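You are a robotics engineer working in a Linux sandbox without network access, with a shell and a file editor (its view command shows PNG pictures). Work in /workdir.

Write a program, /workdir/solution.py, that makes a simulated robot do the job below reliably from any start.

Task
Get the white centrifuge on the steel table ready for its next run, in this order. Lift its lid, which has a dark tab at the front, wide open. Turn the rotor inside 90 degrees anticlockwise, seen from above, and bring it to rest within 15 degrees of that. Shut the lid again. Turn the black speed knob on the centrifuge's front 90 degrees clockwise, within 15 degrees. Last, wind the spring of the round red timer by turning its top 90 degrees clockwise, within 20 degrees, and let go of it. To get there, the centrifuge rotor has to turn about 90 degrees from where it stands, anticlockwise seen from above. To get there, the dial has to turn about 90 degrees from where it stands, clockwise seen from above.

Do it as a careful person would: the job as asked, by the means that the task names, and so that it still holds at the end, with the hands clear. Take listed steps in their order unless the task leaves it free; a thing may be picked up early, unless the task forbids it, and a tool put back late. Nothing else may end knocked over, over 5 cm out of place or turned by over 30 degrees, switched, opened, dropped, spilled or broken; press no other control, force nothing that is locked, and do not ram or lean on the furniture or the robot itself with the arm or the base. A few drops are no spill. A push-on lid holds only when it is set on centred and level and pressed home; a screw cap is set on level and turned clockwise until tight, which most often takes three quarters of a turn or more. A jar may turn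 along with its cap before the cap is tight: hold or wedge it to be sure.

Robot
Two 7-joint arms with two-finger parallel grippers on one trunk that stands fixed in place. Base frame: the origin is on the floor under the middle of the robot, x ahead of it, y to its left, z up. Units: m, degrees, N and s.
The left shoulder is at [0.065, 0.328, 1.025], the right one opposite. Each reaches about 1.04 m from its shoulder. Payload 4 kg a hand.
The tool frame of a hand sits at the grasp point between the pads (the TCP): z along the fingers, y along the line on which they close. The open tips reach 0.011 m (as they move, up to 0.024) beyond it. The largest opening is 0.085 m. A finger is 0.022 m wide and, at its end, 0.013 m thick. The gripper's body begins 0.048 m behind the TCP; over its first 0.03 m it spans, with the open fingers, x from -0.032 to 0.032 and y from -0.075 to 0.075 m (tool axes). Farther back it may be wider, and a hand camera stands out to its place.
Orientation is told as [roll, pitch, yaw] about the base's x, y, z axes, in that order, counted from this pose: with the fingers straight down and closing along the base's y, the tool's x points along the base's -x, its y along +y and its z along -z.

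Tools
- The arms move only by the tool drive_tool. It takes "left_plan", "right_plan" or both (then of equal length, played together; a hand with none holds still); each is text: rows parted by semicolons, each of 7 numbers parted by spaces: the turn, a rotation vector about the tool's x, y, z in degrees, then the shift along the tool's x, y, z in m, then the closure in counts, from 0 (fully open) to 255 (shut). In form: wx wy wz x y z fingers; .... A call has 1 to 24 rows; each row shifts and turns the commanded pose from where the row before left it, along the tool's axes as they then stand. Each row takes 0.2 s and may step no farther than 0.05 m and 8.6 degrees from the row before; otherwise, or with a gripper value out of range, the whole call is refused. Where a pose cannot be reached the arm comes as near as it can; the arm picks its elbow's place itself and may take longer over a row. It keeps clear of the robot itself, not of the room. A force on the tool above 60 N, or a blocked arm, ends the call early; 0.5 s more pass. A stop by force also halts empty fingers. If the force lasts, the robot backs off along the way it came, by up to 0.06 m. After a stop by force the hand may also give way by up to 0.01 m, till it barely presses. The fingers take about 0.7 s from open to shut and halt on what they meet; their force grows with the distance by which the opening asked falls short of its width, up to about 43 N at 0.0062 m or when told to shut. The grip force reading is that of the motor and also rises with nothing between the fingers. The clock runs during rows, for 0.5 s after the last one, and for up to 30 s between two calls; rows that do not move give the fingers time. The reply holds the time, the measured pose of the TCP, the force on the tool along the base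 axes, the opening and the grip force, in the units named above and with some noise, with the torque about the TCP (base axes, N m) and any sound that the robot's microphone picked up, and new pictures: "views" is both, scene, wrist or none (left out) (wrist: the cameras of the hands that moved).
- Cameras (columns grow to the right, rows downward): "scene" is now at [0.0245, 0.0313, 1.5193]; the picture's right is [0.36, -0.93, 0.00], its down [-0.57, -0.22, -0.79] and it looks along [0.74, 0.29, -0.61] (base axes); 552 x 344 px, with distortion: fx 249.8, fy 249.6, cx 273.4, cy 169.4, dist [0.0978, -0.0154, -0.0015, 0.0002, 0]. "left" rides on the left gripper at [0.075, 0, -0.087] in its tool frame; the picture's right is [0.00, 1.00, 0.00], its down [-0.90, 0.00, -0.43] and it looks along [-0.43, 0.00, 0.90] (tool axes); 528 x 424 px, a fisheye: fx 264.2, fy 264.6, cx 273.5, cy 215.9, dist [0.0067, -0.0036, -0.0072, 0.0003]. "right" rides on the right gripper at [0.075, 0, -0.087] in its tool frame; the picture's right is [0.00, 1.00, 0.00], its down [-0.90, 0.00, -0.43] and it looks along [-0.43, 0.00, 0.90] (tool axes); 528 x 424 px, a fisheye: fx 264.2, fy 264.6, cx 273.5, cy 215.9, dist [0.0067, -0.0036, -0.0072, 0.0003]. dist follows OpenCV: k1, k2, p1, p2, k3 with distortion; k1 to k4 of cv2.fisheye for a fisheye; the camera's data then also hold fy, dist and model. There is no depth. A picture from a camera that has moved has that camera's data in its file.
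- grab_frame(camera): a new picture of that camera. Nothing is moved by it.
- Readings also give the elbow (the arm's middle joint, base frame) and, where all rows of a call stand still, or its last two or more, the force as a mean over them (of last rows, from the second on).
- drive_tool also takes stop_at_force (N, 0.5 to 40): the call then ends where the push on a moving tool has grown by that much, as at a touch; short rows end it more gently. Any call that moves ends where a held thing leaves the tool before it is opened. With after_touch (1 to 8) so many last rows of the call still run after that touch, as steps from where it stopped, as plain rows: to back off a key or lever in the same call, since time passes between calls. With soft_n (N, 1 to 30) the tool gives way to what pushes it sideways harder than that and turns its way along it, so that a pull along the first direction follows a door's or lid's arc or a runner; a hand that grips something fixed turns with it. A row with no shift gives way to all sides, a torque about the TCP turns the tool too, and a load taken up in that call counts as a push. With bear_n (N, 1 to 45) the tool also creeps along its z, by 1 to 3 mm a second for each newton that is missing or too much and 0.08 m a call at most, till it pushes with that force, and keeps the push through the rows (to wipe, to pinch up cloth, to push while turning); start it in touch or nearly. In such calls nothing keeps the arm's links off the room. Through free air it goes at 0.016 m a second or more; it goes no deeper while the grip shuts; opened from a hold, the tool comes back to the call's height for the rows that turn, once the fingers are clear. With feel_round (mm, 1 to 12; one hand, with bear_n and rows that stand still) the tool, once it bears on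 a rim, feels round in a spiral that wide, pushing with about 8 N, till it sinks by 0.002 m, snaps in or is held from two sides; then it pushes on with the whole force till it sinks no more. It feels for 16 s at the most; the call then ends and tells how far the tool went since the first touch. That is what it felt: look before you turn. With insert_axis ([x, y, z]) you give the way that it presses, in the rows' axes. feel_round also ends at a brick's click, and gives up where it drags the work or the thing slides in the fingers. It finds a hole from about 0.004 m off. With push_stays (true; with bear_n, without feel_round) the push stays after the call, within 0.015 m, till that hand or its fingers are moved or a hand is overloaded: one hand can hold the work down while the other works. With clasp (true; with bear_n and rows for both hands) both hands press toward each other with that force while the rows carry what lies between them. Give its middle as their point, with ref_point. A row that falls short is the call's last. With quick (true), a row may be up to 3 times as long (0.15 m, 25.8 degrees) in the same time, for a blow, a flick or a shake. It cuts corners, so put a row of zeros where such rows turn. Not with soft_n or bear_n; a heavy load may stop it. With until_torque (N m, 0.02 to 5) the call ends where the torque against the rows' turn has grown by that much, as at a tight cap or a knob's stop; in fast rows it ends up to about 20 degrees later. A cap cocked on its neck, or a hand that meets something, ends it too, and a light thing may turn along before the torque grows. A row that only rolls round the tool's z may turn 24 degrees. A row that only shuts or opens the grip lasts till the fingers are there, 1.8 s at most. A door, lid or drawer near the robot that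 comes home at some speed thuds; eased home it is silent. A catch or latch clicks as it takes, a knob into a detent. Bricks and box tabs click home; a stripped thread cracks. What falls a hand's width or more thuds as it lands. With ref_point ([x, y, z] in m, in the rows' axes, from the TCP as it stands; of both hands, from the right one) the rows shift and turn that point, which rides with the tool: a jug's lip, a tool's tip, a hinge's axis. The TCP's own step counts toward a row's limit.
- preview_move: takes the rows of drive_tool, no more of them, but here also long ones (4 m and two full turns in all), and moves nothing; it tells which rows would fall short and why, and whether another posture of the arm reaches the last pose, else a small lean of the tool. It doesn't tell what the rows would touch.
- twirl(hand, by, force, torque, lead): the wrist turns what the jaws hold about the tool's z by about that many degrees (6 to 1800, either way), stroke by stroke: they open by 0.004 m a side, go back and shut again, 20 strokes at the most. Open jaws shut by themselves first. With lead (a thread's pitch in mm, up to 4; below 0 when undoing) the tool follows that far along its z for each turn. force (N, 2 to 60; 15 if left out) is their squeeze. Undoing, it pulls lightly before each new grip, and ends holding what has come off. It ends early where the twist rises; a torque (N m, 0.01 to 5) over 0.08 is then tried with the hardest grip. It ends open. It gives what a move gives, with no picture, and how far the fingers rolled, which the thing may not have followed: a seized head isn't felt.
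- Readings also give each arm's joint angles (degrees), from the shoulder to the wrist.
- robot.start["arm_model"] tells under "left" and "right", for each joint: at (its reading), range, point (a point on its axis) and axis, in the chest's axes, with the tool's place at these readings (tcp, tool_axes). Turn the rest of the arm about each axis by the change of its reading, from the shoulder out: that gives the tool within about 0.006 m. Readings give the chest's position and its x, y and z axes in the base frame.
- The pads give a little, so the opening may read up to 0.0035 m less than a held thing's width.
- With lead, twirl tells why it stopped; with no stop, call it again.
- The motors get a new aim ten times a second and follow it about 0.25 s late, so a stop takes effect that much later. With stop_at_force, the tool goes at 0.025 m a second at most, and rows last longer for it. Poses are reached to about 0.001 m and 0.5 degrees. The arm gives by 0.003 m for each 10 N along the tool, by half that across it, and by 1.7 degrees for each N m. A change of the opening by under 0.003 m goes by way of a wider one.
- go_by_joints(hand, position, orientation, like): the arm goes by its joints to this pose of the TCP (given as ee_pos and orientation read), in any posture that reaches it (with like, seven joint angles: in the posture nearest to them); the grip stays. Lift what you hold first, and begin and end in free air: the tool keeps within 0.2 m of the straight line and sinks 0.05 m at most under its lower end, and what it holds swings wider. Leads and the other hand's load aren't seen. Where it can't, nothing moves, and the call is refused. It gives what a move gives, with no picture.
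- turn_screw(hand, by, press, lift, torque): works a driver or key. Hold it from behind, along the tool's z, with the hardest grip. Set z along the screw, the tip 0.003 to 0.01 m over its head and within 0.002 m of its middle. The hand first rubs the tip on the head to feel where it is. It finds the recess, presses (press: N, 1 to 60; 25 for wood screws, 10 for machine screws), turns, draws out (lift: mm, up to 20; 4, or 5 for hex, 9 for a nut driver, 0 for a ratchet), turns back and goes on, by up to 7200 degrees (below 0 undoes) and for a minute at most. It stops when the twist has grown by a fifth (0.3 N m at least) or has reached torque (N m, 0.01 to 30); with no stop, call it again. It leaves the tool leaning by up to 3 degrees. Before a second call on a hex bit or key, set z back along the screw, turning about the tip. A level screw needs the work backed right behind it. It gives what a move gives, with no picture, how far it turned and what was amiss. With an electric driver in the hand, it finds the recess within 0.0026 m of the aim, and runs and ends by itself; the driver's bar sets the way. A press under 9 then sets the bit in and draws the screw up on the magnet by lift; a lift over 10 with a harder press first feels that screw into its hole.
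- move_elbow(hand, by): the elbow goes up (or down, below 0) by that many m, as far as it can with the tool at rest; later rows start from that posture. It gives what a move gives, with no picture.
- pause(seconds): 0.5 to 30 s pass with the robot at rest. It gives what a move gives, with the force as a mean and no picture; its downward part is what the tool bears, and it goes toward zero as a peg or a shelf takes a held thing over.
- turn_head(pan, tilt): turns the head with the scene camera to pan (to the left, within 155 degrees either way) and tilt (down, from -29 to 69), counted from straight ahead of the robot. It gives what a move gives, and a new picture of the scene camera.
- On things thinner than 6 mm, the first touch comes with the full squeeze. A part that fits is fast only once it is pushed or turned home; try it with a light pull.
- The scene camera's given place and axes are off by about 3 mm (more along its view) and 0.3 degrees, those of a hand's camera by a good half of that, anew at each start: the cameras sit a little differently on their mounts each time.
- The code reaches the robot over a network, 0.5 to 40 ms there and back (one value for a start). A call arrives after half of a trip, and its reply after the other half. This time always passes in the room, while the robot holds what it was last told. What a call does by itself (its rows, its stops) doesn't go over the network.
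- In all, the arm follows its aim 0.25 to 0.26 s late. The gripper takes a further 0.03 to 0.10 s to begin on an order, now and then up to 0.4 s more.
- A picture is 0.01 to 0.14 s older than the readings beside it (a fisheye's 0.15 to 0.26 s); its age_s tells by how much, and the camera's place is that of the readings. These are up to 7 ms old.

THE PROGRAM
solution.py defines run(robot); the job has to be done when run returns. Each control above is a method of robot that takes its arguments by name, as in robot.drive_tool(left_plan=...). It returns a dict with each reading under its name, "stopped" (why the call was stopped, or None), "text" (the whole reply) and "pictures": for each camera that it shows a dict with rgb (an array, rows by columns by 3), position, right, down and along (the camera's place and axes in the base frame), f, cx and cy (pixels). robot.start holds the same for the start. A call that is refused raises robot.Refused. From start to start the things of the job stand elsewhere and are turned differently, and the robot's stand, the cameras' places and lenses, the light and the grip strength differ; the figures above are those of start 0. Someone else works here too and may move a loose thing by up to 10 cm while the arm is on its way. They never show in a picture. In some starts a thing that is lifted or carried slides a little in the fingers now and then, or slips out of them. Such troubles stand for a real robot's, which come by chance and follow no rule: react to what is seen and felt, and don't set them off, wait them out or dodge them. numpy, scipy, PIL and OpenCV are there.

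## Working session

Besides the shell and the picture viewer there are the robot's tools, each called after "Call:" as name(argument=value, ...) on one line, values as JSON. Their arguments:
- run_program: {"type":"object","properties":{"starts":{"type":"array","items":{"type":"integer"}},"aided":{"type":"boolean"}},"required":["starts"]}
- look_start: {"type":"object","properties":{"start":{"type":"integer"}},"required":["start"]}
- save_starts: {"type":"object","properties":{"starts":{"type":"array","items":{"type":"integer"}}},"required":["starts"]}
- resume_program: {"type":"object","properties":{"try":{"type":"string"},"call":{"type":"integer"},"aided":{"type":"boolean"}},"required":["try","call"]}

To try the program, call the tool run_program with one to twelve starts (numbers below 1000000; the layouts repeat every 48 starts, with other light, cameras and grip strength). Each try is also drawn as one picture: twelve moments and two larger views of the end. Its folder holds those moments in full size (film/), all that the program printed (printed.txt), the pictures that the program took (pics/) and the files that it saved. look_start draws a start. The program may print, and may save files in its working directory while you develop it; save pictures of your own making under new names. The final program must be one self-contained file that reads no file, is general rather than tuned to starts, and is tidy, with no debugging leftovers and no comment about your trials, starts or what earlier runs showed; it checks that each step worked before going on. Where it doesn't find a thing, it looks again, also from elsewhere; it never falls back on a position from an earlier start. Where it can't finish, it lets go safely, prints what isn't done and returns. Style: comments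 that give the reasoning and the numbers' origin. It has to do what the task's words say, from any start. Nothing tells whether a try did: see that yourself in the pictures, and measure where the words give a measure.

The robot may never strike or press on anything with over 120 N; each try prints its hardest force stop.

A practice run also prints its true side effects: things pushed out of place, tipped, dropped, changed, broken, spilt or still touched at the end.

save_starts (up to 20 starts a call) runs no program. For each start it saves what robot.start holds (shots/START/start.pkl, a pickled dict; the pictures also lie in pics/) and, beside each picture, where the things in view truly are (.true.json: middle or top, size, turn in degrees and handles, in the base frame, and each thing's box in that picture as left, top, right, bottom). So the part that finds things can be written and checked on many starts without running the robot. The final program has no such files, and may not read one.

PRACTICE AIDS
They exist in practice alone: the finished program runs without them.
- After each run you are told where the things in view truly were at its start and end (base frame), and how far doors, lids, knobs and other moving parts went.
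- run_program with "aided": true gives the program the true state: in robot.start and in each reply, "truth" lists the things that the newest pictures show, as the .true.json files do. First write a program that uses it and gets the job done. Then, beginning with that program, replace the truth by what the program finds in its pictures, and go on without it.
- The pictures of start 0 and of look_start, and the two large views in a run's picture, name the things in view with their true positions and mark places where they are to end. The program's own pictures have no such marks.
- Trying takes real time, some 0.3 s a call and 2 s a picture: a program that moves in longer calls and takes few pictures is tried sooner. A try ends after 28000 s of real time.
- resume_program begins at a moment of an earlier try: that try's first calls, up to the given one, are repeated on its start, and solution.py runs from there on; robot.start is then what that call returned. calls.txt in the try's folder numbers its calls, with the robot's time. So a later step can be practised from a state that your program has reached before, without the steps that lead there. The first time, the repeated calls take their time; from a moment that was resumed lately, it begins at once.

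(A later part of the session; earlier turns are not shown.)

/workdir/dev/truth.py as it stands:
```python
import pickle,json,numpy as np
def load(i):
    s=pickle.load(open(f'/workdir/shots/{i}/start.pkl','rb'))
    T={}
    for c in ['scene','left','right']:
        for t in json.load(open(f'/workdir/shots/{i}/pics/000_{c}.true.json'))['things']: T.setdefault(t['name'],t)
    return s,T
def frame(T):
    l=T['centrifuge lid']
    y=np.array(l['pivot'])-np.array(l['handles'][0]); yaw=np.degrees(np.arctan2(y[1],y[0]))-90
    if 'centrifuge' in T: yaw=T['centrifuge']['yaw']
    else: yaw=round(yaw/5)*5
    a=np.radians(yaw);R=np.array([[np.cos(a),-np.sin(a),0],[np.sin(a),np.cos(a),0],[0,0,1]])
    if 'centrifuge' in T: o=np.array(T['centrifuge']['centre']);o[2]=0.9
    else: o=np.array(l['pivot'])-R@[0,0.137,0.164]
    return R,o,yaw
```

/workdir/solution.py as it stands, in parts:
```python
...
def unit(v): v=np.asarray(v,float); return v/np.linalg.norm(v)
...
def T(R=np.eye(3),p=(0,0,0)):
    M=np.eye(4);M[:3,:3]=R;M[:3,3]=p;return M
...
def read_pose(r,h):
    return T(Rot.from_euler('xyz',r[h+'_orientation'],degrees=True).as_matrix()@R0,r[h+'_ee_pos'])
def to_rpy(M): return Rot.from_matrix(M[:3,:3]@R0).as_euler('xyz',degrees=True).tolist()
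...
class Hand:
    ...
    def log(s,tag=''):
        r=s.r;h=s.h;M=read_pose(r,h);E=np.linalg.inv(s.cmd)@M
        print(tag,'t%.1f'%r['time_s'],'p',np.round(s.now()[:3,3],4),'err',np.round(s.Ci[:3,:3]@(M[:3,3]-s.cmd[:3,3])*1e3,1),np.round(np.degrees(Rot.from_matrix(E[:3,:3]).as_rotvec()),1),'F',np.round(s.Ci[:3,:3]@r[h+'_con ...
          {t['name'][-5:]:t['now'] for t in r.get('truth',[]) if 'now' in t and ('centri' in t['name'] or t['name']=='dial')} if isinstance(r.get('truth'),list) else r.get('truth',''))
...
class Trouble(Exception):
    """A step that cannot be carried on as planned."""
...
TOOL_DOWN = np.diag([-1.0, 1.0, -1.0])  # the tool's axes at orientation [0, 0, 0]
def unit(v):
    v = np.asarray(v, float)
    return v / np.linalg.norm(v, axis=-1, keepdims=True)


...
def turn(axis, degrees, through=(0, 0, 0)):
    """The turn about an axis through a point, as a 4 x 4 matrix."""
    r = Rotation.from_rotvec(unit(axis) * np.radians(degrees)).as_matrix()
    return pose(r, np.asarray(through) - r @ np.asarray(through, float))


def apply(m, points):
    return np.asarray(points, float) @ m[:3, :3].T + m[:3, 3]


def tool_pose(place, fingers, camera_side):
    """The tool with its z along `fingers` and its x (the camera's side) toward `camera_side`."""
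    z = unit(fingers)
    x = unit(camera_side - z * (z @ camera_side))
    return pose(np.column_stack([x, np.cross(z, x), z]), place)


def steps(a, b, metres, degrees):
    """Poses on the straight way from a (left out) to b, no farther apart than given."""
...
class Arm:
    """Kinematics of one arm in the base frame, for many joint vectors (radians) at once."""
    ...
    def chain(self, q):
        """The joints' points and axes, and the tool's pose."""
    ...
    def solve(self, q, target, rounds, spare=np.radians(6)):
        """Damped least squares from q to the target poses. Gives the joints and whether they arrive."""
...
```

Call:
run_program(starts=[22], aided=true)

```text
start 22: the program ran to its end; ended at 64 s after 44 calls; force stops 3, the hardest at 64 N; side effects: none; picture: runs/010_start22/film.png
truly, at the start (base frame, m): centrifuge lid middle [0.599, 0.0, 1.076], turned to -0.0 degrees (shut 0.0, open 100.0); centrifuge speed knob middle [0.451, -0.03, 0.932], turned to 0.0 degrees (shut 0.0, open 270.0); dial middle [0.409, -0.178, 0.948], turned to 0.0 degrees (shut 0.0, open 355.0); lab timer middle [0.409, -0.178, 0.917], turned 64.0 degrees; centrifuge power button middle [0.457, -0.084, 0.926], slid to -0.0 (shut 0.0, open 0.002); lab balance tare button middle [0.501, -0.61, 0.961], slid to -0.0 (shut 0.0, open 0.002); lab balance side door middle [0.62, -0.651, 1.092], slid to 0.0 (shut 0.0, open 0.108); centrifuge middle [0.602, 0.0, 0.98], turned -90.0 degrees
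truly, at the end (base frame, m): centrifuge lid middle [0.599, 0.0, 1.076], turned to -0.0 degrees (shut 0.0, open 100.0); centrifuge speed knob middle [0.451, -0.03, 0.932], turned to 0.0 degrees (shut 0.0, open 270.0); dial middle [0.409, -0.178, 0.948], turned to 0.0 degrees (shut 0.0, open 355.0); centrifuge middle [0.602, 0.0, 0.98], turned -90.0 degrees; centrifuge power button middle [0.457, -0.084, 0.926], slid to -0.0 (shut 0.0, open 0.002); centrifuge cord middle [0.87, 0.074, 0.943]; centrifuge plug middle [0.938, 0.1, 1.1], turned -90.0 degrees; lab timer middle [0.409, -0.178, 0.917], turned 64.0 degrees
truly, parts that move: centrifuge lid turns from 0 (shut) to 100 (open) degrees: -0 at the start, -0 to -0 on the way, -0 at the end; centrifuge speed knob turns from 0 (shut) to 270 (open) degrees: 0 at the start, 0 to 0 on the way, 0 at the end; dial turns from 0 (shut) to 355 (open) degrees: 0 at the start, 0 to 0 on the way, 0 at the end; centrifuge power button slides from 0 (shut) to 2 (open) mm: -0 at the start, -0 to -0 on the way, -0 at the end; lab balance tare button slides from 0 (shut) to 2 (open) mm: -0 at the start, -0 to -0 on the way, -0 at the end; lab balance side door slides from 0 (shut) to 108 (open) mm: 0 at the start, 0 to 0 on the way, 0 at the end
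02] w 0.0024 0.1 q [24, 28, -4, 66, -90, -22, 63]  ['stops so far: 3, the hardest at 64 N'] {'e lid': -0.0, ' knob': 0.0, 'dial': 0.0}
th90 t50.6 p [0.0715 0.248  0.4478] err [ 71.5 131.    8.8] [ 4.  -5.6 27.2] F [ 1.3  0.1 -0.8] M [0.   0.08 0.03] w 0.0024 0.1 q [23, 32, -5, 60, -94, -22, 68]  ['stops so far: 3, the hardest at 64 N'] {'e lid': -0.0, ' knob': 0.0, 'dial': 0.0}
th95 t52.4 p [0.0686 0.2727 0.4437] err [ 68.6 130.8   6.1] [ 3.9 -5.6 27.2] F [ 0.7 -0.1  0.3] M [ 0.    0.01 -0.04] w 0.0024 0.1 q [21, 36, -7, 54, -98, -22, 74]  ['stops so far: 3, the hardest at 64 N'] {'e lid': -0.0, ' knob': 0.0, 'dial': 0.0}
th98 t54.1 p [0.0662 0.2869 0.4415] err [ 66.2 130.1   5.8] [ 3.9 -5.6 27.2] F [0.7 0.1 0.3] M [0.01 0.03 0.02] w 0.0024 0.0 q [21, 38, -9, 50, -100, -23, 78]  ['stops so far: 3, the hardest at 64 N'] {'e lid': -0.0, ' knob': 0.0, 'dial': 0.0}
back t56.0 p [0.0812 0.1912 0.4613] err [ 81.2 133.5  11.7] [ 4.  -5.6 27.2] F [-0.2  0.1  0.2] M [ 0.02  0.01 -0.03] w 0.0024 0.0 q [24, 24, -4, 71, -88, -24, 61]  ['stops so far: 3, the hardest at 64 N'] {'e lid': -0.0, ' knob': 0.0, 'dial': 0.0}
  snap l100 {'e lid': -0.0, ' knob': 0.0, 'dial': 0.0}
 t57.9 p [ 0.0422 -0.0042  0.3709] err [ 42.2 121.4  38.4] [ 8.1 -5.3 26.4] F [0.6 0.7 0.5] M [ 0.    0.01 -0.03] w 0.0024 0.2 q [35, 6, -11, 104, -82, -36, 44]  ['stops so far: 3, the hardest at 64 N'] {'e lid': -0.0, ' knob': 0.0, 'dial': 0.0, 'utton': -0.0}
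  snap r1 {'e lid': -0.0, ' knob': 0.0, 'dial': 0.0, 'utton': -0.0}
 t59.9 p [0.0019 0.0266 0.294 ] err [  1.9 112.1  48. ] [21.  -5.4 17.7] F [-0.7  0.3  0.9] M [ 0.02 -0.01 -0.01] w 0.0024 0.0 q [1, 20, -42, 81, -149, -37, 119]  ['stops so far: 3, the hardest at 64 N'] {'e lid': -0.0, ' knob': 0.0, 'dial': 0.0, 'utton': -0.0}
  snap r2 {'e lid': -0.0, ' knob': 0.0, 'dial': 0.0, 'utton': -0.0}
 t61.2 p [-0.0153  0.0681  0.2626] err [-15.3 107.9  45.7] [25.2 -5.4 10.6] F [-0.  -0.2  0.1] M [ 0.01  0.02 -0.01] w 0.0024 0.1 q [2, 37, -50, 55, -156, -61, 136]  ['stops so far: 3, the hardest at 64 N'] {'e lid': -0.0, ' knob': 0.0, 'dial': 0.0, 'utton': -0.0}
  snap r3 {'e lid': -0.0, ' knob': 0.0, 'dial': 0.0, 'utton': -0.0}
 t64.1 p [-0.0307  0.0027  0.2275] err [-30.7 102.7  55.5] [11.8 -5.6 24.7] F [0.  0.1 1.6] M [-0.01  0.   -0.01] w 0.0024 0.0 q [36, 21, -16, 107, -71, -40, 28]  ['stops so far: 3, the hardest at 64 N'] {'e lid': -0.0, ' knob': 0.0, 'dial': 0.0, 'utton': -0.0}
  snap r4 {'e lid': -0.0, ' knob': 0.0, 'dial': 0.0, 'utton': -0.0}
```

```bash
cd /workdir; cut -c1-330 runs/010_start22/printed.txt | head -28 | sed -E "s/\{'e lid.*//"
```

```text
goal [ 79.  39. -13. 129. -87. -97.  13.] gap -0.059 lim 16.0 4
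   want [-71, -10, -63, 97, -33, 55, -114]
 joints t4.0 p [ 0.2218 -0.0838  0.2822] err [-0.6 -0.  -0.3] [ 0.  -0.   0.3] F [ 0.2 -0.6  0.3] M [-0.02 -0.02 -0.01] w 0.0852 0.1 q [-73, -11, -64, 97, -34, 55, -113]  [] 
   want [-32, 2, -50, 105, -44, 14, -80]
 joints t6.8 p [ 0.102  -0.0108  0.3248] err [-0.2  0.2  0.2] [0.  0.2 0.1] F [ 0.6 -0.3 -0.8] M [-0.01  0.02 -0.03] w 0.0852 0.0 q [-31, 2, -49, 105, -42, 14, -82]  [] 
   want [7, 14, -37, 113, -55, -27, -47]
 joints t9.6 p [ 0.0091 -0.0062  0.2611] err [-0.6 -0.5 -0.1] [-0.2 -0.  -0. ] F [-0.2 -1.2 -0.6] M [ 0.01 -0.02 -0.04] w 0.0852 0.0 q [7, 14, -37, 112, -56, -26, -46]  [] 
   want [46, 26, -24, 120, -66, -67, -13]
 joints t12.1 p [-0.0254 -0.0598  0.2421] err [14.6 31.6 59.5] [1.6 1.2 2.4] F [ 5.4 -7.2 11.6] M [-0.65 -0.66 -0.03] w 0.0698 4.4 q [39, 20, -24, 116, -66, -60, -8] stopped (right hand): the force on the tool passed its limit at 61 N (the readings are from after the stop); the commanded pose is now the measured one ['stops so f
   want [53, 28, -21, 122, -69, -75, -7]
 joints t13.5 p [-0.0327 -0.0928  0.2305] err [ 9.8 23.5 53.6] [ 2.5  2.8 -2.4] F [ 4.2 -4.9  6.8] M [-0.23 -0.46 -0.06] w 0.059 3.7 q [49, 23, -21, 120, -66, -72, 0] stopped (right hand): the force on the tool passed its limit at 61 N (the readings are from after the stop); the commanded pose is now the measured one ['stops so 
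   want [79, 39, -13, 129, -87, -97, 13]
solution.py:269: UserWarning: Gimbal lock detected. Setting third angle to zero since it is not possible to uniquely determine all angles.
  try: H.joints(H.Ci@M,like=np.degrees(x))
 joints t14.9 p [-0.0301 -0.1218  0.2199] err [-30.1 101.2  68.9] [ 4.2 -5.9 26.6] F [-1.4 -1.5  1.4] M [-0.05 -0.04 -0.01] w 0.0466 0.1 q [58, 26, -18, 121, -70, -80, 8] stopped (right hand): the force on the tool passed its limit at 64 N (the readings are from after the stop); the commanded pose is now the measured one ['stops
 t16.0 p [-0.0305 -0.1202  0.2225] err [-30.5 102.8  71.5] [ 4.2 -5.1 27.3] F [-1.9  2.2  7.1] M [ 0.1  -0.17  0.04] w 0.0849 0.1 q [58, 26, -17, 121, -70, -81, 7]  ['stops so far: 3, the hardest at 64 N'] 
 t17.6 p [-0.0293 -0.1208  0.2191] err [-29.3 102.2  68.1] [ 3.9 -5.6 27.2] F [-0.1  0.   0.3] M [-0.01 -0.01 -0.01] w 0.0024 0.1 q [58, 26, -17, 121, -70, -80, 6]  ['stops so far: 3, the hardest at 64 N'] 
 t18.3 p [-0.0293 -0.1209  0.2191] err [-29.3 102.1  68.1] [ 3.9 -5.6 27.2] F [-0.1 -0.1  0.1] M [-0.01  0.   -0.04] w 0.0024 0.0 q [58, 26, -17, 121, -70, -80, 6]  ['stops so far: 3, the hardest at 64 N'] 
 t19.8 p [-0.0346 -0.07    0.2145] err [-34.6 103.   63.5] [ 3.9 -5.6 27.2] F [-0.3 -0.1 -0.4] M [-0.02  0.   -0.01] w 0.0024 0.0 q [53, 29, -15, 117, -64, -75, 7]  ['stops so far: 3, the hardest at 64 N'] 
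th0 t20.9 p [-0.0316 -0.0692  0.2204] err [-31.6 103.8  63.4] [ 3.9 -5.6 27.2] F [ 0.7 -0.3 -0.2] M [ 0.01 -0.01  0.01] w 0.0024 0.1 q [53, 28, -15, 117, -65, -75, 8]  ['stops so far: 3, the hardest at 64 N'] 
th1 t22.1 p [-0.0295 -0.0687  0.2241] err [-29.5 104.2  62.1] [ 4.  -5.6 27.2] F [0.2 0.4 0.9] M [-0.01 -0.02  0.  ] w 0.0024 0.0 q [52, 27, -15, 117, -65, -74, 8]  ['stops so far: 3, the hardest at 64 N'] 
th2 t23.2 p [-0.027  -0.0683  0.2291] err [-27.  104.4  62.1] [ 3.9 -5.6 27.3] F [0.8 0.2 0.3] M [-0.03 -0.01 -0.01] w 0.0024 0.1 q [52, 26, -15, 117, -65, -74, 9]  ['stops so far: 3, the hardest at 64 N'] 
th4 t24.3 p [-0.0222 -0.0678  0.2378] err [-22.2 104.2  60.9] [ 3.9 -5.6 27.2] F [-0.3  0.1  0.2] M [0.   0.01 0.  ] w 0.0024 0.1 q [52, 25, -15, 118, -65, -73, 10]  ['stops so far: 3, the hardest at 64 N'] 
th8 t25.6 p [-0.0134 -0.0624  0.2552] err [-13.4 107.3  58.4] [ 3.9 -5.6 27.3] F [-0.3 -0.2  0.7] M [ 0.02 -0.   -0.01] w 0.0024 0.1 q [50, 22, -14, 117, -65, -70, 12]  ['stops so far: 3, the hardest at 64 N'] 
th14 t27.2 p [-0.0004 -0.0528  0.2809] err [ -0.4 110.7  54.8] [ 3.9 -5.6 27.3] F [-0.2  0.1  0.3] M [0.   0.01 0.06] w 0.0024 0.1 q [48, 19, -14, 116, -65, -66, 15]  ['stops so far: 3, the hardest at 64 N'] 
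th20 t28.7 p [ 0.012  -0.042   0.3054] err [ 12.  112.4  50.8] [ 3.9 -5.6 27.2] F [-0.3  1.4  0.3] M [0.   0.01 0.01] w 0.0024 0.0 q [46, 16, -13, 115, -66, -62, 19]  ['stops so far: 3, the hardest at 64 N'] 
  snap l20 
down t30.5 p [ 0.0038 -0.0506  0.2888] err [  3.8 110.6  53. ] [ 3.9 -5.6 27.2] F [-0.8  0.8  0.3] M [-0.   -0.02 -0.01] w 0.0024 0.1 q [47, 18, -14, 116, -66, -64, 16]  ['stops so far: 3, the hardest at 64 N'] 
```

```bash
cd /workdir; cat > dev/p2_model.py <<'E'

# ---------------------------------------------------------------- sizes
# The centrifuge's frame: origin on the table under its middle, x to the right of someone who
# faces it, y toward its back, z up. The sizes are those of the machine and of the timer, measured
# in close hand-camera pictures.

BODY = np.array([0.120, 0.143, 0.164])   # half width, half depth, height of the rim
LID_TOP = 0.188
HINGE = np.array([0.0, 0.137, 0.164])
LID_OPEN = 100.0                         # the hinge's stop, degrees
TAB_LOW, TAB_HIGH = np.array([-0.034, -0.159, 0.168]), np.array([0.034, -0.143, 0.174])
KNOB = np.array([0.030, -0.158, 0.032])  # the middle of the knob's face
KNOB_RADIUS = 0.0115
TIMER_RADIUS, TIMER_TOP = 0.033, 0.062

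# Room to keep out of, as boxes in that frame: the table, the wall behind it, and the part of the
# bench that the balance (case, then keypad) and the glassware beyond it take up.
KEEP_OUT = [([-0.25, -0.30, -0.90], [1.60, 0.35, 0.00]), ([-3.00, 0.31, -0.90], [3.00, 1.00, 2.00]),
            ([0.435, -0.06, 0.00], [0.68, 0.21, 0.32]), ([0.44, -0.16, 0.00], [0.665, -0.06, 0.085]),
            ([0.73, -0.25, 0.00], [1.60, 0.31, 0.20])]

# The robot's own fixed parts in the base frame: cross beam, head and mast, the arms' feet.
TRUNK = [([-0.15, -0.50, 0.0], [0.16, 0.50, 0.75]), ([-0.15, -0.07, 0.0], [0.07, 0.07, 1.58]),
         ([0.01, 0.28, 0.0], [0.11, 0.38, 1.08]), ([0.01, -0.38, 0.0], [0.11, -0.28, 1.08])]

OPEN = 0.085


def lid_turn(degrees):
    return turn(X, -degrees, HINGE)


def tip_reach(width):
    """How far the finger tips reach beyond the TCP: they swing on 57 mm links, 11 mm when open
    and 24 mm when shut."""
    return 0.024 - 0.057 + np.sqrt(0.057 ** 2 - (width / 2 - 0.006) ** 2)


def box_skin(low, high, spacing):
    grid = [np.linspace(a, b, int(np.ceil((b - a) / spacing)) + 1) for a, b in zip(low, high)]
    points = np.stack(np.meshgrid(*grid), axis=-1).reshape(-1, 3)
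    return points[(np.isclose(points, low) | np.isclose(points, high)).any(axis=1)]


def hand_skin(width, spacing):
    """Points on the hand in the tool frame, from its data and from pictures of it."""
    tip, half = tip_reach(width), width / 2
    finger = np.vstack([box_skin([-0.011, half, tip - 0.038], [0.011, half + 0.013, tip], spacing),
                        box_skin([-0.016, half, tip - 0.060], [0.016, min(half + 0.038, 0.075), tip - 0.036],
                                 spacing)])
    rest = [([-0.016, -0.075, -0.097], [0.016, 0.075, -0.034]),   # knuckles: wide at any opening
            ([-0.032, -0.043, -0.105], [0.032, 0.043, -0.048]),   # palm
            ([-0.055, -0.020, -0.123], [-0.030, 0.020, -0.086]),  # cable box
            ([0.055, -0.022, -0.125], [0.098, 0.022, -0.085]),    # camera
            ([0.030, -0.048, -0.176], [0.085, 0.048, -0.137])]    # housing behind the camera
    collar = [(0.039 * np.cos(a), 0.039 * np.sin(a), z) for a in np.arange(0, 2 * np.pi, spacing / 0.039)
              for z in (-0.105, -0.125, -0.145)]
    return np.vstack([finger, finger * [1, -1, 1], collar] + [box_skin(*b, spacing) for b in rest])


def box_gap(points, low, high):
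    """Distance from a box; below zero inside it."""
    d = np.abs(points - np.add(low, high) / 2) - np.subtract(high, low) / 2
    a, b, c = d[..., 0], d[..., 1], d[..., 2]
    outside = np.sqrt(np.maximum(a, 0) ** 2 + np.maximum(b, 0) ** 2 + np.maximum(c, 0) ** 2)
    return outside + np.minimum(np.maximum(np.maximum(a, b), c), 0)


class Bench:
    """What is known of the bench: the centrifuge's frame, its lid's angle and the timer's place."""

    def __init__(self, frame):
        self.frame = frame
        self.lid = 0.0
        self.timer = None  # base frame

    def local(self, points):
        return apply(np.linalg.inv(self.frame), points)

    def gap(self, points, lid=None, without=()):
        """Distance of base-frame points from everything but the parts named in `without`."""
        p = self.local(points)
        gaps = [box_gap(p, *box) for box in KEEP_OUT]
        if "body" not in without:
            gaps.append(box_gap(p, BODY * [-1, -1, 0], BODY))
        if "knob" not in without:
            gaps.append(box_gap(p, KNOB - [KNOB_RADIUS, 0, KNOB_RADIUS], KNOB + [KNOB_RADIUS, 0.02, KNOB_RADIUS]))
        on_lid = apply(lid_turn(-(self.lid if lid is None else lid)), p)
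        if "lid" not in without:
            gaps.append(box_gap(on_lid, BODY * [-1, -1, 1], [BODY[0], BODY[1], LID_TOP]))
        if "tab" not in without:
            gaps.append(box_gap(on_lid, TAB_LOW, TAB_HIGH))
        if self.timer is not None and "timer" not in without:
            d = p - self.local(self.timer)
            out, up = np.hypot(d[..., 0], d[..., 1]) - TIMER_RADIUS, p[..., 2] - TIMER_TOP
            gaps.append(np.hypot(np.maximum(out, 0), np.maximum(up, 0)) + np.minimum(np.maximum(out, up), 0))
        return np.min(gaps, axis=0)

E
cat > dev/p4_move.py <<'E'

def find_route(start, goal, free, low, high, rng):
    """Corners of a joint-space path on which free(q) holds (RRT-Connect, then shortened), or None."""
    def line(a, b):
        return np.linspace(a, b, int(np.abs(b - a).max() / 0.04) + 2)

    def grow(tree, toward):
        near = int(np.argmin(np.linalg.norm(np.array([node[-1] for node in tree]) - toward, axis=1)))
        way = line(tree[near][-1], toward)
        ok = free(way)
        reached = len(way) - 1 if ok.all() else int(np.argmin(ok)) // 2
        if reached:
            tree.append(tree[near] + [way[reached]])
        return reached > 0, ok.all()

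    if free(line(start, goal)).all():
        return [start, goal]
    trees = [[start]], [[goal]]
    for k in range(400):
        a, b = trees[k % 2], trees[1 - k % 2]
        sample = start + (goal - start) * rng.uniform() + rng.normal(0, 0.3 + k / 200, 7)
        if grow(a, np.clip(sample, low, high))[0] and grow(b, a[-1][-1])[1]:
            break
    else:
        return None
    path = np.array(trees[0][-1] + trees[1][-1][-2::-1])
    for _ in range(30):
        along = np.r_[0, np.cumsum(np.linalg.norm(np.diff(path, axis=0), axis=1))]
        s, t = np.sort(rng.uniform(0, along[-1], 2))
        a, b = (np.array([np.interp(v, along, joint) for joint in path.T]) for v in (s, t))
        if free(line(a, b)).all():
            path = np.vstack([path[along < s], a, b, path[along > t]])
    corners = [0]
    while corners[-1] < len(path) - 1:
        i = corners[-1]
        corners.append(next(j for j in range(len(path) - 1, i, -1)
                            if j == i + 1 or free(line(path[i], path[j])).all()))
    return list(path[corners])


class Hand:
    """One arm with its gripper and camera. Poses are in the base frame."""

    def __init__(self, rig, side):
        self.rig, self.side = rig, side
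        self.arm = Arm(rig.robot.start, side)
        self.aim = self.pose()  # the commanded pose, from which the rows count
        self.width = OPEN

    def read(self, name):
        return np.array(self.rig.reply[f"{self.side}_{name}"], float)

    def joints(self):
        return np.radians(self.read("joint angles"))

    def pose(self):
        return pose(Rotation.from_euler("xyz", self.read("orientation"), degrees=True).as_matrix() @ TOOL_DOWN,
                    self.read("ee_pos"))

    def other(self):
        return next(h for h in self.rig.hands if h is not self)

    def balls(self, q):
        """Balls over the links and, generously, over the hand."""
        points, _, tool = self.arm.chain(q)
        centres, radii = self.arm.links(points, tool)
        hand = np.array([[0, 0, -0.03], [0.03, 0, -0.11]]) @ tool[:, :3, :3].transpose(0, 2, 1) + tool[:, None, :3, 3]
        return np.concatenate([centres, hand], axis=1), np.r_[radii, 0.08, 0.08], tool

    def gaps(self, q, lid=None):
        """For each joint vector: the room that the links have, and the tool's pose."""
        centres, radii, tool = self.balls(q)
        room = (self.rig.bench.gap(centres[:, :-2], lid) - radii[:-2]).min(axis=1)
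        for box in TRUNK:
            room = np.minimum(room, (box_gap(centres[:, 2:], *box) - radii[2:]).min(axis=1))
        theirs, their_radii, _ = self.other().balls(self.other().joints()[None])
        apart = np.linalg.norm(centres[:, :, None] - theirs[0], axis=-1) - radii[:, None] - their_radii
        folded = np.linalg.norm(centres[:, -2:, None] - centres[:, None, :4], axis=-1) - radii[-2:, None] - radii[:4]
        return np.minimum(room, np.minimum(apart.min(axis=(1, 2)) - 0.03, folded.min(axis=(1, 2)))), tool

    def drive(self, targets, width=None, speed=0.12, spin=35.0, rest=0, **options):
        """Go through the poses on straight lines (m/s, degrees/s), then stand for `rest` rows.
        Gives True if it arrived, and False if a stop that `options` asked for ended it."""
        self.width = self.width if width is None else width
        fingers = int(round(255 * (1 - self.width / OPEN)))
        way = [self.aim]
        for target in [targets] if isinstance(targets, np.ndarray) else targets:
            way += steps(way[-1], target, 0.2 * speed, 0.2 * spin)
        way += way[-1:] * rest
        for i in range(0, len(way) - 1, 24):
            part, rows = way[i:i + 25], []
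            for a, b in zip(part, part[1:]):
                d = np.linalg.inv(a) @ b
                w = np.degrees(Rotation.from_matrix(d[:3, :3]).as_rotvec())
                rows.append("%.3f %.3f %.3f %.5f %.5f %.5f %d" % (*w, *d[:3, 3], fingers))
            reply = self.rig.call("drive_tool", views="none", **{self.side + "_plan": "; ".join(rows)}, **options)
            self.aim = part[-1]
            if reply["stopped"] or "out of reach" in reply["text"]:
                self.aim = self.pose()
                if reply["stopped"] and options and "passed its limit" not in reply["stopped"]:
                    return False
                raise Trouble(reply["stopped"] or f"the {self.side} arm fell short")
        return True

    def grip(self, width):
        self.drive(self.aim, width)

    def route(self, goal):
        """A joint path to the goal that keeps 25 mm of room, or as much as its ends have."""
        skin = hand_skin(self.width, 0.03)

        def room(q):
            links, tool = self.gaps(q)
            hand = self.rig.bench.gap(skin @ tool[:, :3, :3].transpose(0, 2, 1) + tool[:, None, :3, 3])
            return np.minimum(links, hand.min(axis=1))

        start = self.joints()
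        ends = room(np.array([start, goal]))
        if ends[1] < 0.005:
            return None

        def free(q):
            # The room asked for grows from what an end has to 25 mm within 0.3 rad of that end.
            need = [e - 0.003 + 0.08 * np.abs(q - end).max(axis=1) for e, end in zip(ends, (start, goal))]
            return room(q) > np.minimum(np.minimum(*need), 0.025)

        return find_route(start, goal, free, self.arm.low + 0.15, self.arm.high - 0.15, self.rig.rng)

    def follow(self, path):
        """Follow a joint path in hops so short that go_by_joints has no other way to take."""
        for a, b in zip(path, path[1:]):
            for q in np.linspace(a, b, int(np.abs(b - a).max() / np.radians(40)) + 2)[1:]:
                self.hop(q)

    def hop(self, q):
        target = self.arm.chain(q[None])[2][0]
        angles = Rotation.from_matrix(target[:3, :3] @ TOOL_DOWN).as_euler("xyz", degrees=True)
        try:
            reply = self.rig.call("go_by_joints", hand=self.side, position=target[:3, 3].tolist(),
                                  orientation=angles.tolist(), like=np.degrees(q).tolist())
        except self.rig.robot.Refused:
            self.drive(list(self.arm.chain(np.linspace(self.joints(), q, 9)[1:])[2]))
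            return
        self.aim = self.pose() if reply["stopped"] else target
        if reply["stopped"]:
            raise Trouble(reply["stopped"])

    def postures(self, way, lids):
        """Postures at the first pose from which the arm can follow the whole way, with their
        costs, cheapest first. Cheap are: room at the joints' ends and round the links, little
        joint motion on the way, and a short trip from where the arm is."""
        arm, now = self.arm, self.joints()
        seeds = np.vstack([now, now + self.rig.rng.normal(0, 0.5, (15, 7)),
                           self.rig.rng.uniform(arm.low, arm.high, (150, 7))])
        first, ok = arm.solve(np.clip(seeds, arm.low, arm.high), way[0], 20, np.radians(15))
        first = q = first[ok]
        spare, room, jump = np.full(len(q), np.inf), np.full(len(q), np.inf), np.zeros(len(q))
        for target, lid in zip(way, lids):
            if not len(q):
                return []
            before = q
            q, ok = arm.solve(q, target, 4)
            spare = np.minimum(spare, np.minimum(q - arm.low, arm.high - q).min(axis=1))
            room = np.minimum(room, self.gaps(q, lid)[0])
            jump = np.maximum(jump, np.abs(q - before).max(axis=1))
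            ok &= (room > 0.004) & (jump < 0.8)
            first, q, spare, room, jump = first[ok], q[ok], spare[ok], room[ok], jump[ok]
        cost = (6 * np.maximum(0.45 - spare, 0) + 25 * np.maximum(0.06 - room, 0) + 1.5 * jump
                + 0.25 * np.linalg.norm(first - now, axis=1))
        return [(cost[i], first[i]) for i in np.argsort(cost)]


class Option:
    """One way to do a step: the poses that the tool goes through (base frame), the lid's angle at
    each, what it costs by itself, and whatever else the step wants to remember about it."""

    def __init__(self, poses, cost, lids=None, **details):
        self.way, self.lids, self.cost = [poses[0]], [lids[0] if lids else None], cost
        for k, target in enumerate(poses[1:], 1):
            more = steps(self.way[-1], target, 0.06, 15.0)
            self.way += more
            self.lids += [lids[k] if lids else None] * len(more)
        self.__dict__.update(details)


class Rig:
    """The robot with its newest reply, its hands and what it knows of the bench."""

    def __init__(self, robot):
        self.robot, self.reply = robot, robot.start
        self.rng = np.random.default_rng(0)
        self.bench = None
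        self.hands = [Hand(self, "left"), Hand(self, "right")]

    def call(self, name, **arguments):
        reply = getattr(self.robot, name)(**arguments)
        self.reply = {**self.reply, **reply}
        return reply

    def choose(self, options, hands=None):
        """Plans (cost, hand, option, postures) for the options that an arm can follow, best first."""
        queue = []
        for option, hand in itertools.product(options, hands or self.hands):
            # The wrist lies 0.31 m behind the TCP, and can be 0.25 to 0.735 m from the shoulder.
            span = np.linalg.norm([m[:3, 3] - 0.31 * m[:3, 2] - hand.arm.shoulder for m in option.way], axis=1)
            if span.min() > 0.265 and span.max() < 0.722:
                strain = 20 * max(0.33 - span.min(), 0) + 20 * max(span.max() - 0.68, 0)
                queue.append((option.cost + strain, hand, option))
        plans = []
        for tried, (cost, hand, option) in enumerate(sorted(queue, key=lambda entry: entry[0])[:120]):
            if plans and (tried >= 24 or cost > min(plan[0] for plan in plans) - 0.5):
                break
            found = hand.postures(option.way, option.lids)
            if found:
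                plans.append((cost + found[0][0], hand, option, [q for _, q in found[:3]]))
        return sorted(plans, key=lambda plan: plan[0])

    def begin(self, options, what, hands=None):
        """Choose among the options and bring that hand to the first pose. Gives (hand, option)."""
        for _, hand, option, postures in self.choose(options, hands)[:4]:
            for goal in postures:
                path = hand.route(goal)
                if path:
                    hand.follow(path)
                    hand.drive(option.way[0])
                    return hand, option
        raise Trouble(f"no arm has a clear way to {what}")

E
cat > dev/dbg.py <<'E'
import pickle,time,warnings
warnings.filterwarnings('ignore')
np.set_printoptions(suppress=True,linewidth=200,precision=4)
def _truth(r):
    return {t['name'].split()[-1]:round(t['now'],1) for t in r.get('truth',[]) if 'now' in t and t['name'] in ('centrifuge lid','centrifuge rotor','centrifuge speed knob','dial')}|{'timer':(t['centre'][:2],t['yaw'],t['tilt']) for t in r.get('truth',[]) if t['name']=='lab timer'}
_call=Rig.call
def call(self,name,**a):
    try: r=_call(self,name,**a)
    except self.robot.Refused as e:
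        print('REFUSED',name,e);raise
    self.n=getattr(self,'n',0)+1
    h=a.get('hand') or ('left' if 'left_plan' in a else 'right' if 'right_plan' in a else None)
    extra=[l for l in r['text'].split('\n') if not l.startswith(('left_','right_','left joints','right joints','time_s','chest','head','pictures','truth','stops so'))]
    if h and self.bench is not None:
        H=[x for x in self.hands if x.side==h][0];Ri=self.bench.frame[:3,:3].T
        dq='' if 'like' not in a else 'dq%d'%np.abs(np.array(a['like'])-H.read('joint angles')).max()
        print('#%d %s %s t%.0f'%(self.n,name[:2],h[0],r['time_s']),(self.bench.local(H.read('ee_pos'))*1e3).round(1),'F',(Ri@H.read('contact_force')).round(1),'M',(Ri@H.read('wrist_torque')).round(2),'w%.1f g%.0f'%(H.read('grip_width')*1e3,H.read('gripper_force')),H.read('joint angles').round().astype(int).tolist(),dq,*extra,_truth(r) or '')
    elif name!='grab_frame': print('#%d'%self.n,name,a,*extra,_truth(r) or '')
    else:
        p=r['pictures'][a['camera']]
        pickle.dump((p,None if self.bench is None else self.bench.frame,r.get('truth')),open('s%03d.pkl'%self.n,'wb'));print('#%d snap'%self.n,a['camera'],_truth(r) or '')
    return r
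Rig.call=call
def true_bench(r):
    Th={t['name']:t for t in r['truth']}
    l=Th['centrifuge lid'];y=np.array(l['pivot'])-np.array(l['handles'][0]);yaw=round((np.degrees(np.arctan2(y[1],y[0]))-90)/45)*45
    R=turn(Z,yaw)[:3,:3]
    b=Bench(pose(R,Th['centrifuge']['centre'][:2]+[0.9] if 'centrifuge' in Th else np.array(l['pivot'])-R@HINGE))
    if 'dial' in Th: b.timer=np.array(Th['dial']['centre'][:2]+[0.9])
    return b
def view(cam,at,up=(0,0,1)):
    a=unit(np.array(at)-cam);u=np.array(up,float);u=unit(u-a*(a@u));d=-u;r=np.cross(d,a)
    Rc=np.c_[r,d,a];Rt=np.c_[[0,1,0],[-0.9035,0,-0.4286],[-0.4286,0,0.9035]]
    R=Rc@Rt.T;return pose(R,np.array(cam)-R@[0.075,0,-0.087])
E
cat > dev/e3.py <<'E'
def run(robot):
    rig=Rig(robot);b=rig.bench=true_bench(robot.start);C=b.frame
    def hook(th,under=0.0,back=0.0):
        pitch=np.interp(th,[0,50,100],[-25,0,10])
        tip=apply(lid_turn(th),[0,-0.150-back,0.168-under])
        M=tool_pose([0,0,0],[0,np.cos(np.radians(pitch)),np.sin(np.radians(pitch))],Z)
        M[:3,3]=tip-M[:3,:3]@[0.011,0,0.024];return C@M
    ths=list(range(0,101,10))
    H,o=rig.begin([Option([hook(0,0.01,0.06)]+[hook(t) for t in ths],0,[0]+ths)],'lid')
    snap=lambda:rig.call('grab_frame',camera=H.side)
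    H.grip(0.003)
    H.drive(hook(0,0.01),speed=0.05)
    for th in (-1,0,1,2,4,8,14,20): H.drive(hook(th),speed=0.05,rest=3)
    H.drive(hook(20,0.02),speed=0.02,rest=5);snap()
    for th in (20,30,40,50,60): H.drive([hook(th-5),hook(th)],speed=0.05,rest=3)
    H.drive(hook(60,0.02),speed=0.02,rest=5);snap()
    for th in (70,80,85,90,95,98): H.drive([hook(th-5),hook(th)],speed=0.05,rest=3)
    H.drive(hook(98,0.1),speed=0.05);snap();H.grip(OPEN)
    H.drive(C@view([0,-0.2,0.42],[0,0.05,0.25]));snap()
    H.drive(C@view([0,-0.10,0.36],[0,0.0,0.12],up=(0,1,0)));snap()
    H.drive(C@view([0,-0.03,0.33],[0,0.0,0.12],up=(0,1,0)));snap()
    H.drive(C@view([0,-0.16,0.32],[0,0.0,0.12],up=(0,1,0)));snap()
E
cat > dev/mk.sh <<'E'
#!/bin/bash
cd /workdir/dev; cat p[0-9]*_*.py dbg.py $@ > ../solution.py
E
chmod +x dev/mk.sh; mv dev/p4_room.py dev/old_room.py; dev/mk.sh e3.py
```

```text
(no output)
```

Call:
run_program(starts=[17], aided=true)

```text
start 17: the program crashed; ended at 0 s after 0 calls; force stops 0; side effects: none; picture: runs/011_start17/film.png
truly, at the start (base frame, m): centrifuge lid middle [0.649, 0.15, 1.076], turned to -0.0 degrees (shut 0.0, open 100.0); centrifuge speed knob middle [0.501, 0.12, 0.932], turned to 0.0 degrees (shut 0.0, open 270.0); dial middle [0.666, -0.096, 0.948], turned to 0.0 degrees (shut 0.0, open 355.0); lab balance tare button middle [0.551, -0.46, 0.961], slid to -0.0 (shut 0.0, open 0.002); bottle cap middle [0.45, -0.62, 1.069], turned -90.0 degrees; balance pan middle [0.671, -0.4, 0.993], turned -90.0 degrees; waste bottle middle [0.45, -0.62, 0.988], turned -90.0 degrees; lab balance side door middle [0.67, -0.501, 1.092], slid to 0.0 (shut 0.0, open 0.108); centrifuge power button middle [0.507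, 0.066, 0.926], slid to -0.0 (shut 0.0, open 0.002); centrifuge middle [0.652, 0.15, 0.98], turned -90.0 degrees; lab timer middle [0.666, -0.096, 0.917], turned 29.0 degrees
truly, at the end (base frame, m): centrifuge lid middle [0.649, 0.15, 1.076], turned to -0.0 degrees (shut 0.0, open 100.0); centrifuge speed knob middle [0.501, 0.12, 0.932], turned to 0.0 degrees (shut 0.0, open 270.0); dial middle [0.666, -0.096, 0.948], turned to 0.0 degrees (shut 0.0, open 355.0); lab balance tare button middle [0.551, -0.46, 0.961], slid to -0.0 (shut 0.0, open 0.002); bottle cap middle [0.45, -0.62, 1.069], turned -90.0 degrees; balance pan middle [0.671, -0.4, 0.993], turned -90.0 degrees; waste bottle middle [0.45, -0.62, 0.988], turned -90.0 degrees; lab balance side door middle [0.67, -0.501, 1.092], slid to 0.0 (shut 0.0, open 0.108); centrifuge power button middle [0.507, 0.066, 0.926], slid to -0.0 (shut 0.0, open 0.002); centrifuge middle [0.652, 0.15, 0.98], turned -90.0 degrees; lab timer middle [0.666, -0.096, 0.917], turned 29.0 degrees
truly, parts that move: centrifuge lid turns from 0 (shut) to 100 (open) degrees: -0 at the start, -0 to -0 on the way, -0 at the end; centrifuge speed knob turns from 0 (shut) to 270 (open) degrees: 0 at the start, 0 to 0 on the way, 0 at the end; dial turns from 0 (shut) to 355 (open) degrees: 0 at the start, 0 to 0 on the way, 0 at the end; lab balance tare button slides from 0 (shut) to 2 (open) mm: -0 at the start, -0 to -0 on the way, -0 at the end; lab balance side door slides from 0 (shut) to 108 (open) mm: 0 at the start, 0 to 0 on the way, 0 at the end; centrifuge power button slides from 0 (shut) to 2 (open) mm: -0 at the start, -0 to -0 on the way, -0 at the end
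Traceback (most recent call last):
  File "solution.py", line 489, in run
    H,o=rig.begin([Option([hook(0,0.01,0.06)]+[hook(t) for t in ths],0,[0]+ths)],'lid')
        ~~~~~~~~~^^^^^^^^^^^^^^^^^^^^^^^^^^^^^^^^^^^^^^^^^^^^^^^^^^^^^^^^^^^^^^^^^^^^^^
  File "solution.py", line 445, in begin
    raise Trouble(f"no arm has a clear way to {what}")
<run_path>.Trouble: no arm has a clear way to lid
```

```bash
cd /workdir; cat > dev/mock.py <<'E'
import sys,pickle,json,copy,numpy as np
sys.path.insert(0,'/workdir/dev')
from truth import load
from scipy.spatial.transform import Rotation
class Mock:
    class Refused(Exception): pass
    def __init__(s,i,ns):
        s.start,T=load(i);s.ns=ns;s.start['truth']=list(T.values())
        s.arm={h:ns['Arm'](s.start,h) for h in('left','right')};s.q={h:np.radians(s.start[h+'_joint angles']) for h in s.arm}
        s.cmd={h:s.arm[h].chain(s.q[h][None])[2][0] for h in s.arm};s.r={k:v for k,v in s.start.items() if k not in('truth','pictures')};s.t=0
    def rep(s,text=''):
        r=dict(s.r);r['text']=text;r['time_s']=s.t
        for h in s.arm:
            M=s.arm[h].chain(s.q[h][None])[2][0]
            r[h+'_ee_pos']=M[:3,3];r[h+'_orientation']=Rotation.from_matrix(M[:3,:3]@np.diag([-1,1,-1])).as_euler('xyz',degrees=True);r[h+'_joint angles']=np.degrees(s.q[h])
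        return r
    def go_by_joints(s,hand,position,orientation,like):
        s.q[hand]=np.radians(like);s.cmd[hand]=s.arm[hand].chain(s.q[hand][None])[2][0];s.t+=2.5;return s.rep()
    def drive_tool(s,left_plan=None,right_plan=None,**k):
        h='left' if left_plan else 'right';s.t+=0.5
        for row in (left_plan or right_plan).split(';'):
            v=np.array(row.split(),float);assert np.linalg.norm(v[3:6])<0.0501 and np.linalg.norm(v[:3])<8.61
            s.cmd[h]=s.cmd[h]@s.ns['pose'](Rotation.from_rotvec(np.radians(v[:3])).as_matrix(),v[3:6]);s.t+=0.2
            q,ok=s.arm[h].solve(s.q[h][None],s.cmd[h],8,0);s.q[h]=q[0]
            if not ok[0]: s.cmd[h]=s.arm[h].chain(q)[2][0];return s.rep('out of reach')
        return s.rep()
    def grab_frame(s,camera): return {**s.rep(),'pictures':{camera:s.start['pictures'][camera]}}
    def pause(s,seconds): return s.rep()
    def turn_head(s,**k): return s.grab_frame('scene')
def sol(f='/workdir/solution.py'):
    ns={'__name__':'sol'};exec(compile(open(f).read(),f,'exec'),ns);return ns
E
cat > /tmp/a.py <<'E'
import sys; sys.path.insert(0,'/workdir/dev')
from mock import *
globals().update(sol());ns=globals()
for i in (17,22,10,1,7):
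    robot=Mock(i,ns);rig=Rig(robot);b=rig.bench=true_bench(robot.start);C=b.frame
    def hook(th,under=0.0,back=0.0):
        pitch=np.interp(th,[0,50,100],[-25,0,10])
        tip=apply(lid_turn(th),[0,-0.150-back,0.168-under])
        M=tool_pose([0,0,0],[0,np.cos(np.radians(pitch)),np.sin(np.radians(pitch))],Z)
        M[:3,3]=tip-M[:3,:3]@[0.011,0,0.024];return C@M
    ths=list(range(0,101,10));o=Option([hook(0,0.01,0.06)]+[hook(t) for t in ths],0,[0]+ths)
    for h in rig.hands:
        t=time.time();p=h.postures(o.way,o.lids)
        print(i,h.side,np.linalg.norm([m[:3, 3] - 0.31 * m[:3, 2] - h.arm.shoulder for m in o.way], axis=1)[[0,3,-1]],len(p),p and (p[0][0],np.degrees(p[0][1]).round()),time.time()-t)
        if p: t=time.time();r=h.route(p[0][1]);print('  ',r and len(r),time.time()-t)
E
cd /tmp; python3 /tmp/a.py
```

```text
17 left [0.2555 0.2979 0.555 ] 0 [] 0.017447948455810547
17 right [0.5119 0.5344 0.7105] 0 [] 0.02250528335571289
22 left [0.3684 0.3921 0.5833] 0 [] 0.022391080856323242
22 right [0.3682 0.3918 0.5831] 0 [] 0.02161097526550293
10 left [0.2831 0.3133 0.5337] 0 [] 0.017524242401123047
10 right [0.4597 0.4789 0.6449] 0 [] 0.021412134170532227
1 left [0.6388 0.6337 0.6654] 0 [] 0.019954204559326172
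1 right [0.3398 0.3998 0.7098] 34 (np.float64(2.284437400292598), array([  39.,   15.,   22.,  127., -130.,   36.,  143.])) 0.0640573501586914
   2 0.014191627502441406
7 left [0.7475 0.7594 0.8737] 0 [] 0.0161130428314209
7 right [0.1818 0.2259 0.4874] 0 [] 0.016188383102416992
```

```bash
cd /tmp; cat >> /tmp/a.py <<'E'
    if i==22:
      for h in rig.hands:
        arm=h.arm;first,ok=arm.solve(rig.rng.uniform(arm.low, arm.high, (150, 7)),o.way[0],20,np.radians(15));q=first[ok]
        c,r,_=h.balls(q);print(ok.sum());print(np.degrees(q[:6]).round())
        print((b.gap(c[:,:-2],0)-r[:-2]).min(1)[:6]);print([(box_gap(c[:,2:],*bx)-r[2:]).min(1)[:6] for bx in TRUNK]);print(h.gaps(q,0)[0][:6])
E
python3 /tmp/a.py | sed -n 4,30p
```

```text
22 right [0.3682 0.3918 0.5831] 0 [] 0.021317481994628906
64
[[ -82.  -18. -160.  121. -104.  -59.   47.]
 [-125.  -20.  146.  123.   83.   78. -138.]
 [-115.  -18.  160.  122.   81.   72. -137.]
 [ -45.  -68.  -72.  120.  136.  -30.  160.]
 [ -68.  -21. -142.  121. -107.  -53.   50.]
 [ -84. -108.  -13.  122.  -85.  102.   12.]]
[0.1844 0.1844 0.1844 0.1844 0.1844 0.1844]
[array([0.2871, 0.2871, 0.2871, 0.2871, 0.2871, 0.0686]), array([-0.0511, -0.0428, -0.0428, -0.1007, -0.0585, -0.1183]), array([0.1701, 0.168 , 0.1706, 0.154 , 0.166 , 0.1694]), array([0.2403, 0.2402, 0.2402, 0.2401, 0.2403, 0.1423])]
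[-0.0511 -0.0428 -0.0428 -0.1007 -0.0585 -0.1183]
73
[[  38.   35.  -68.  120.   87.  102. -141.]
 [-115.  -18.  160.  123.  -99.  -72.   43.]
 [ -84. -108.  -13.  122.  -85.  102.   12.]
 [-123.  -19.  149.  123.  -98.  -76.   42.]
 [ 140.   60.  103.  123.  160.  -23.  138.]
 [ -67.  -21. -140.  121. -108.  -52.   50.]]
[0.1844 0.1844 0.1844 0.1844 0.1844 0.1844]
[array([0.2871, 0.2871, 0.0686, 0.2871, 0.2871, 0.2871]), array([-0.0429, -0.043 , -0.1181, -0.0429, -0.0988, -0.0594]), array([0.2401, 0.2404, 0.1422, 0.2404, 0.2401, 0.2404]), array([0.1537, 0.1707, 0.1696, 0.1689, 0.15  , 0.1654])]
[-0.0429 -0.043  -0.1181 -0.0429 -0.0988 -0.0594]
10 left [0.2831 0.3133 0.5337] 0 [] 0.016965627670288086
10 right [0.4597 0.4789 0.6449] 0 [] 0.021607160568237305
1 left [0.6388 0.6337 0.6654] 0 [] 0.020565271377563477
1 right [0.3398 0.3998 0.7098] 34 (np.float64(2.284437400292598), array([  39.,   15.,   22.,  127., -130.,   36.,  143.])) 0.0623171329498291
   2 0.01134634017944336
7 left [0.7475 0.7594 0.8737] 0 [] 0.016238927841186523
```

```bash
cd /workdir; python3 - <<'E'
s=open('dev/e3.py').read()
s=s.replace("    def hook(","""    H,o=rig.begin([Option([view(c,[0,0,1.15],up=u)],0) for c in ([0.3,0.55,1.3],[0.35,0.45,1.3],[0.2,0.65,1.3]) for u in ([0,0,1],[0,0,-1],[1,0,0],[-1,0,0])],'body',rig.hands[:1]);rig.call('grab_frame',camera='left')
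    def hook(""",1)
open('dev/e3.py','w').write(s)
E
dev/mk.sh e3.py; cat > dev/dry.py <<'E'
import sys,os; sys.path.insert(0,'/workdir/dev');os.makedirs('/tmp/dry',exist_ok=True);os.chdir('/tmp/dry')
from mock import *
ns=sol()
for i in sys.argv[1:]: ns['run'](Mock(int(i),ns))
E
python3 dev/dry.py 1 | tail -4
```

```text
#44 dr r t72 [ -0.  -44.5 216.1] F [ 0.4 -0.4  0. ] M [ 0.02 -0.01  0.01] w85.2 g0 [48, 45, 46, 44, -47, 71, 28]   
#45 snap right 
#46 dr r t74 [   0.  -114.6  214.5] F [ 0.4 -0.4  0. ] M [ 0.02 -0.01  0.01] w85.2 g0 [42, 22, 20, 101, -106, 23, 110]   
#47 snap right 
```

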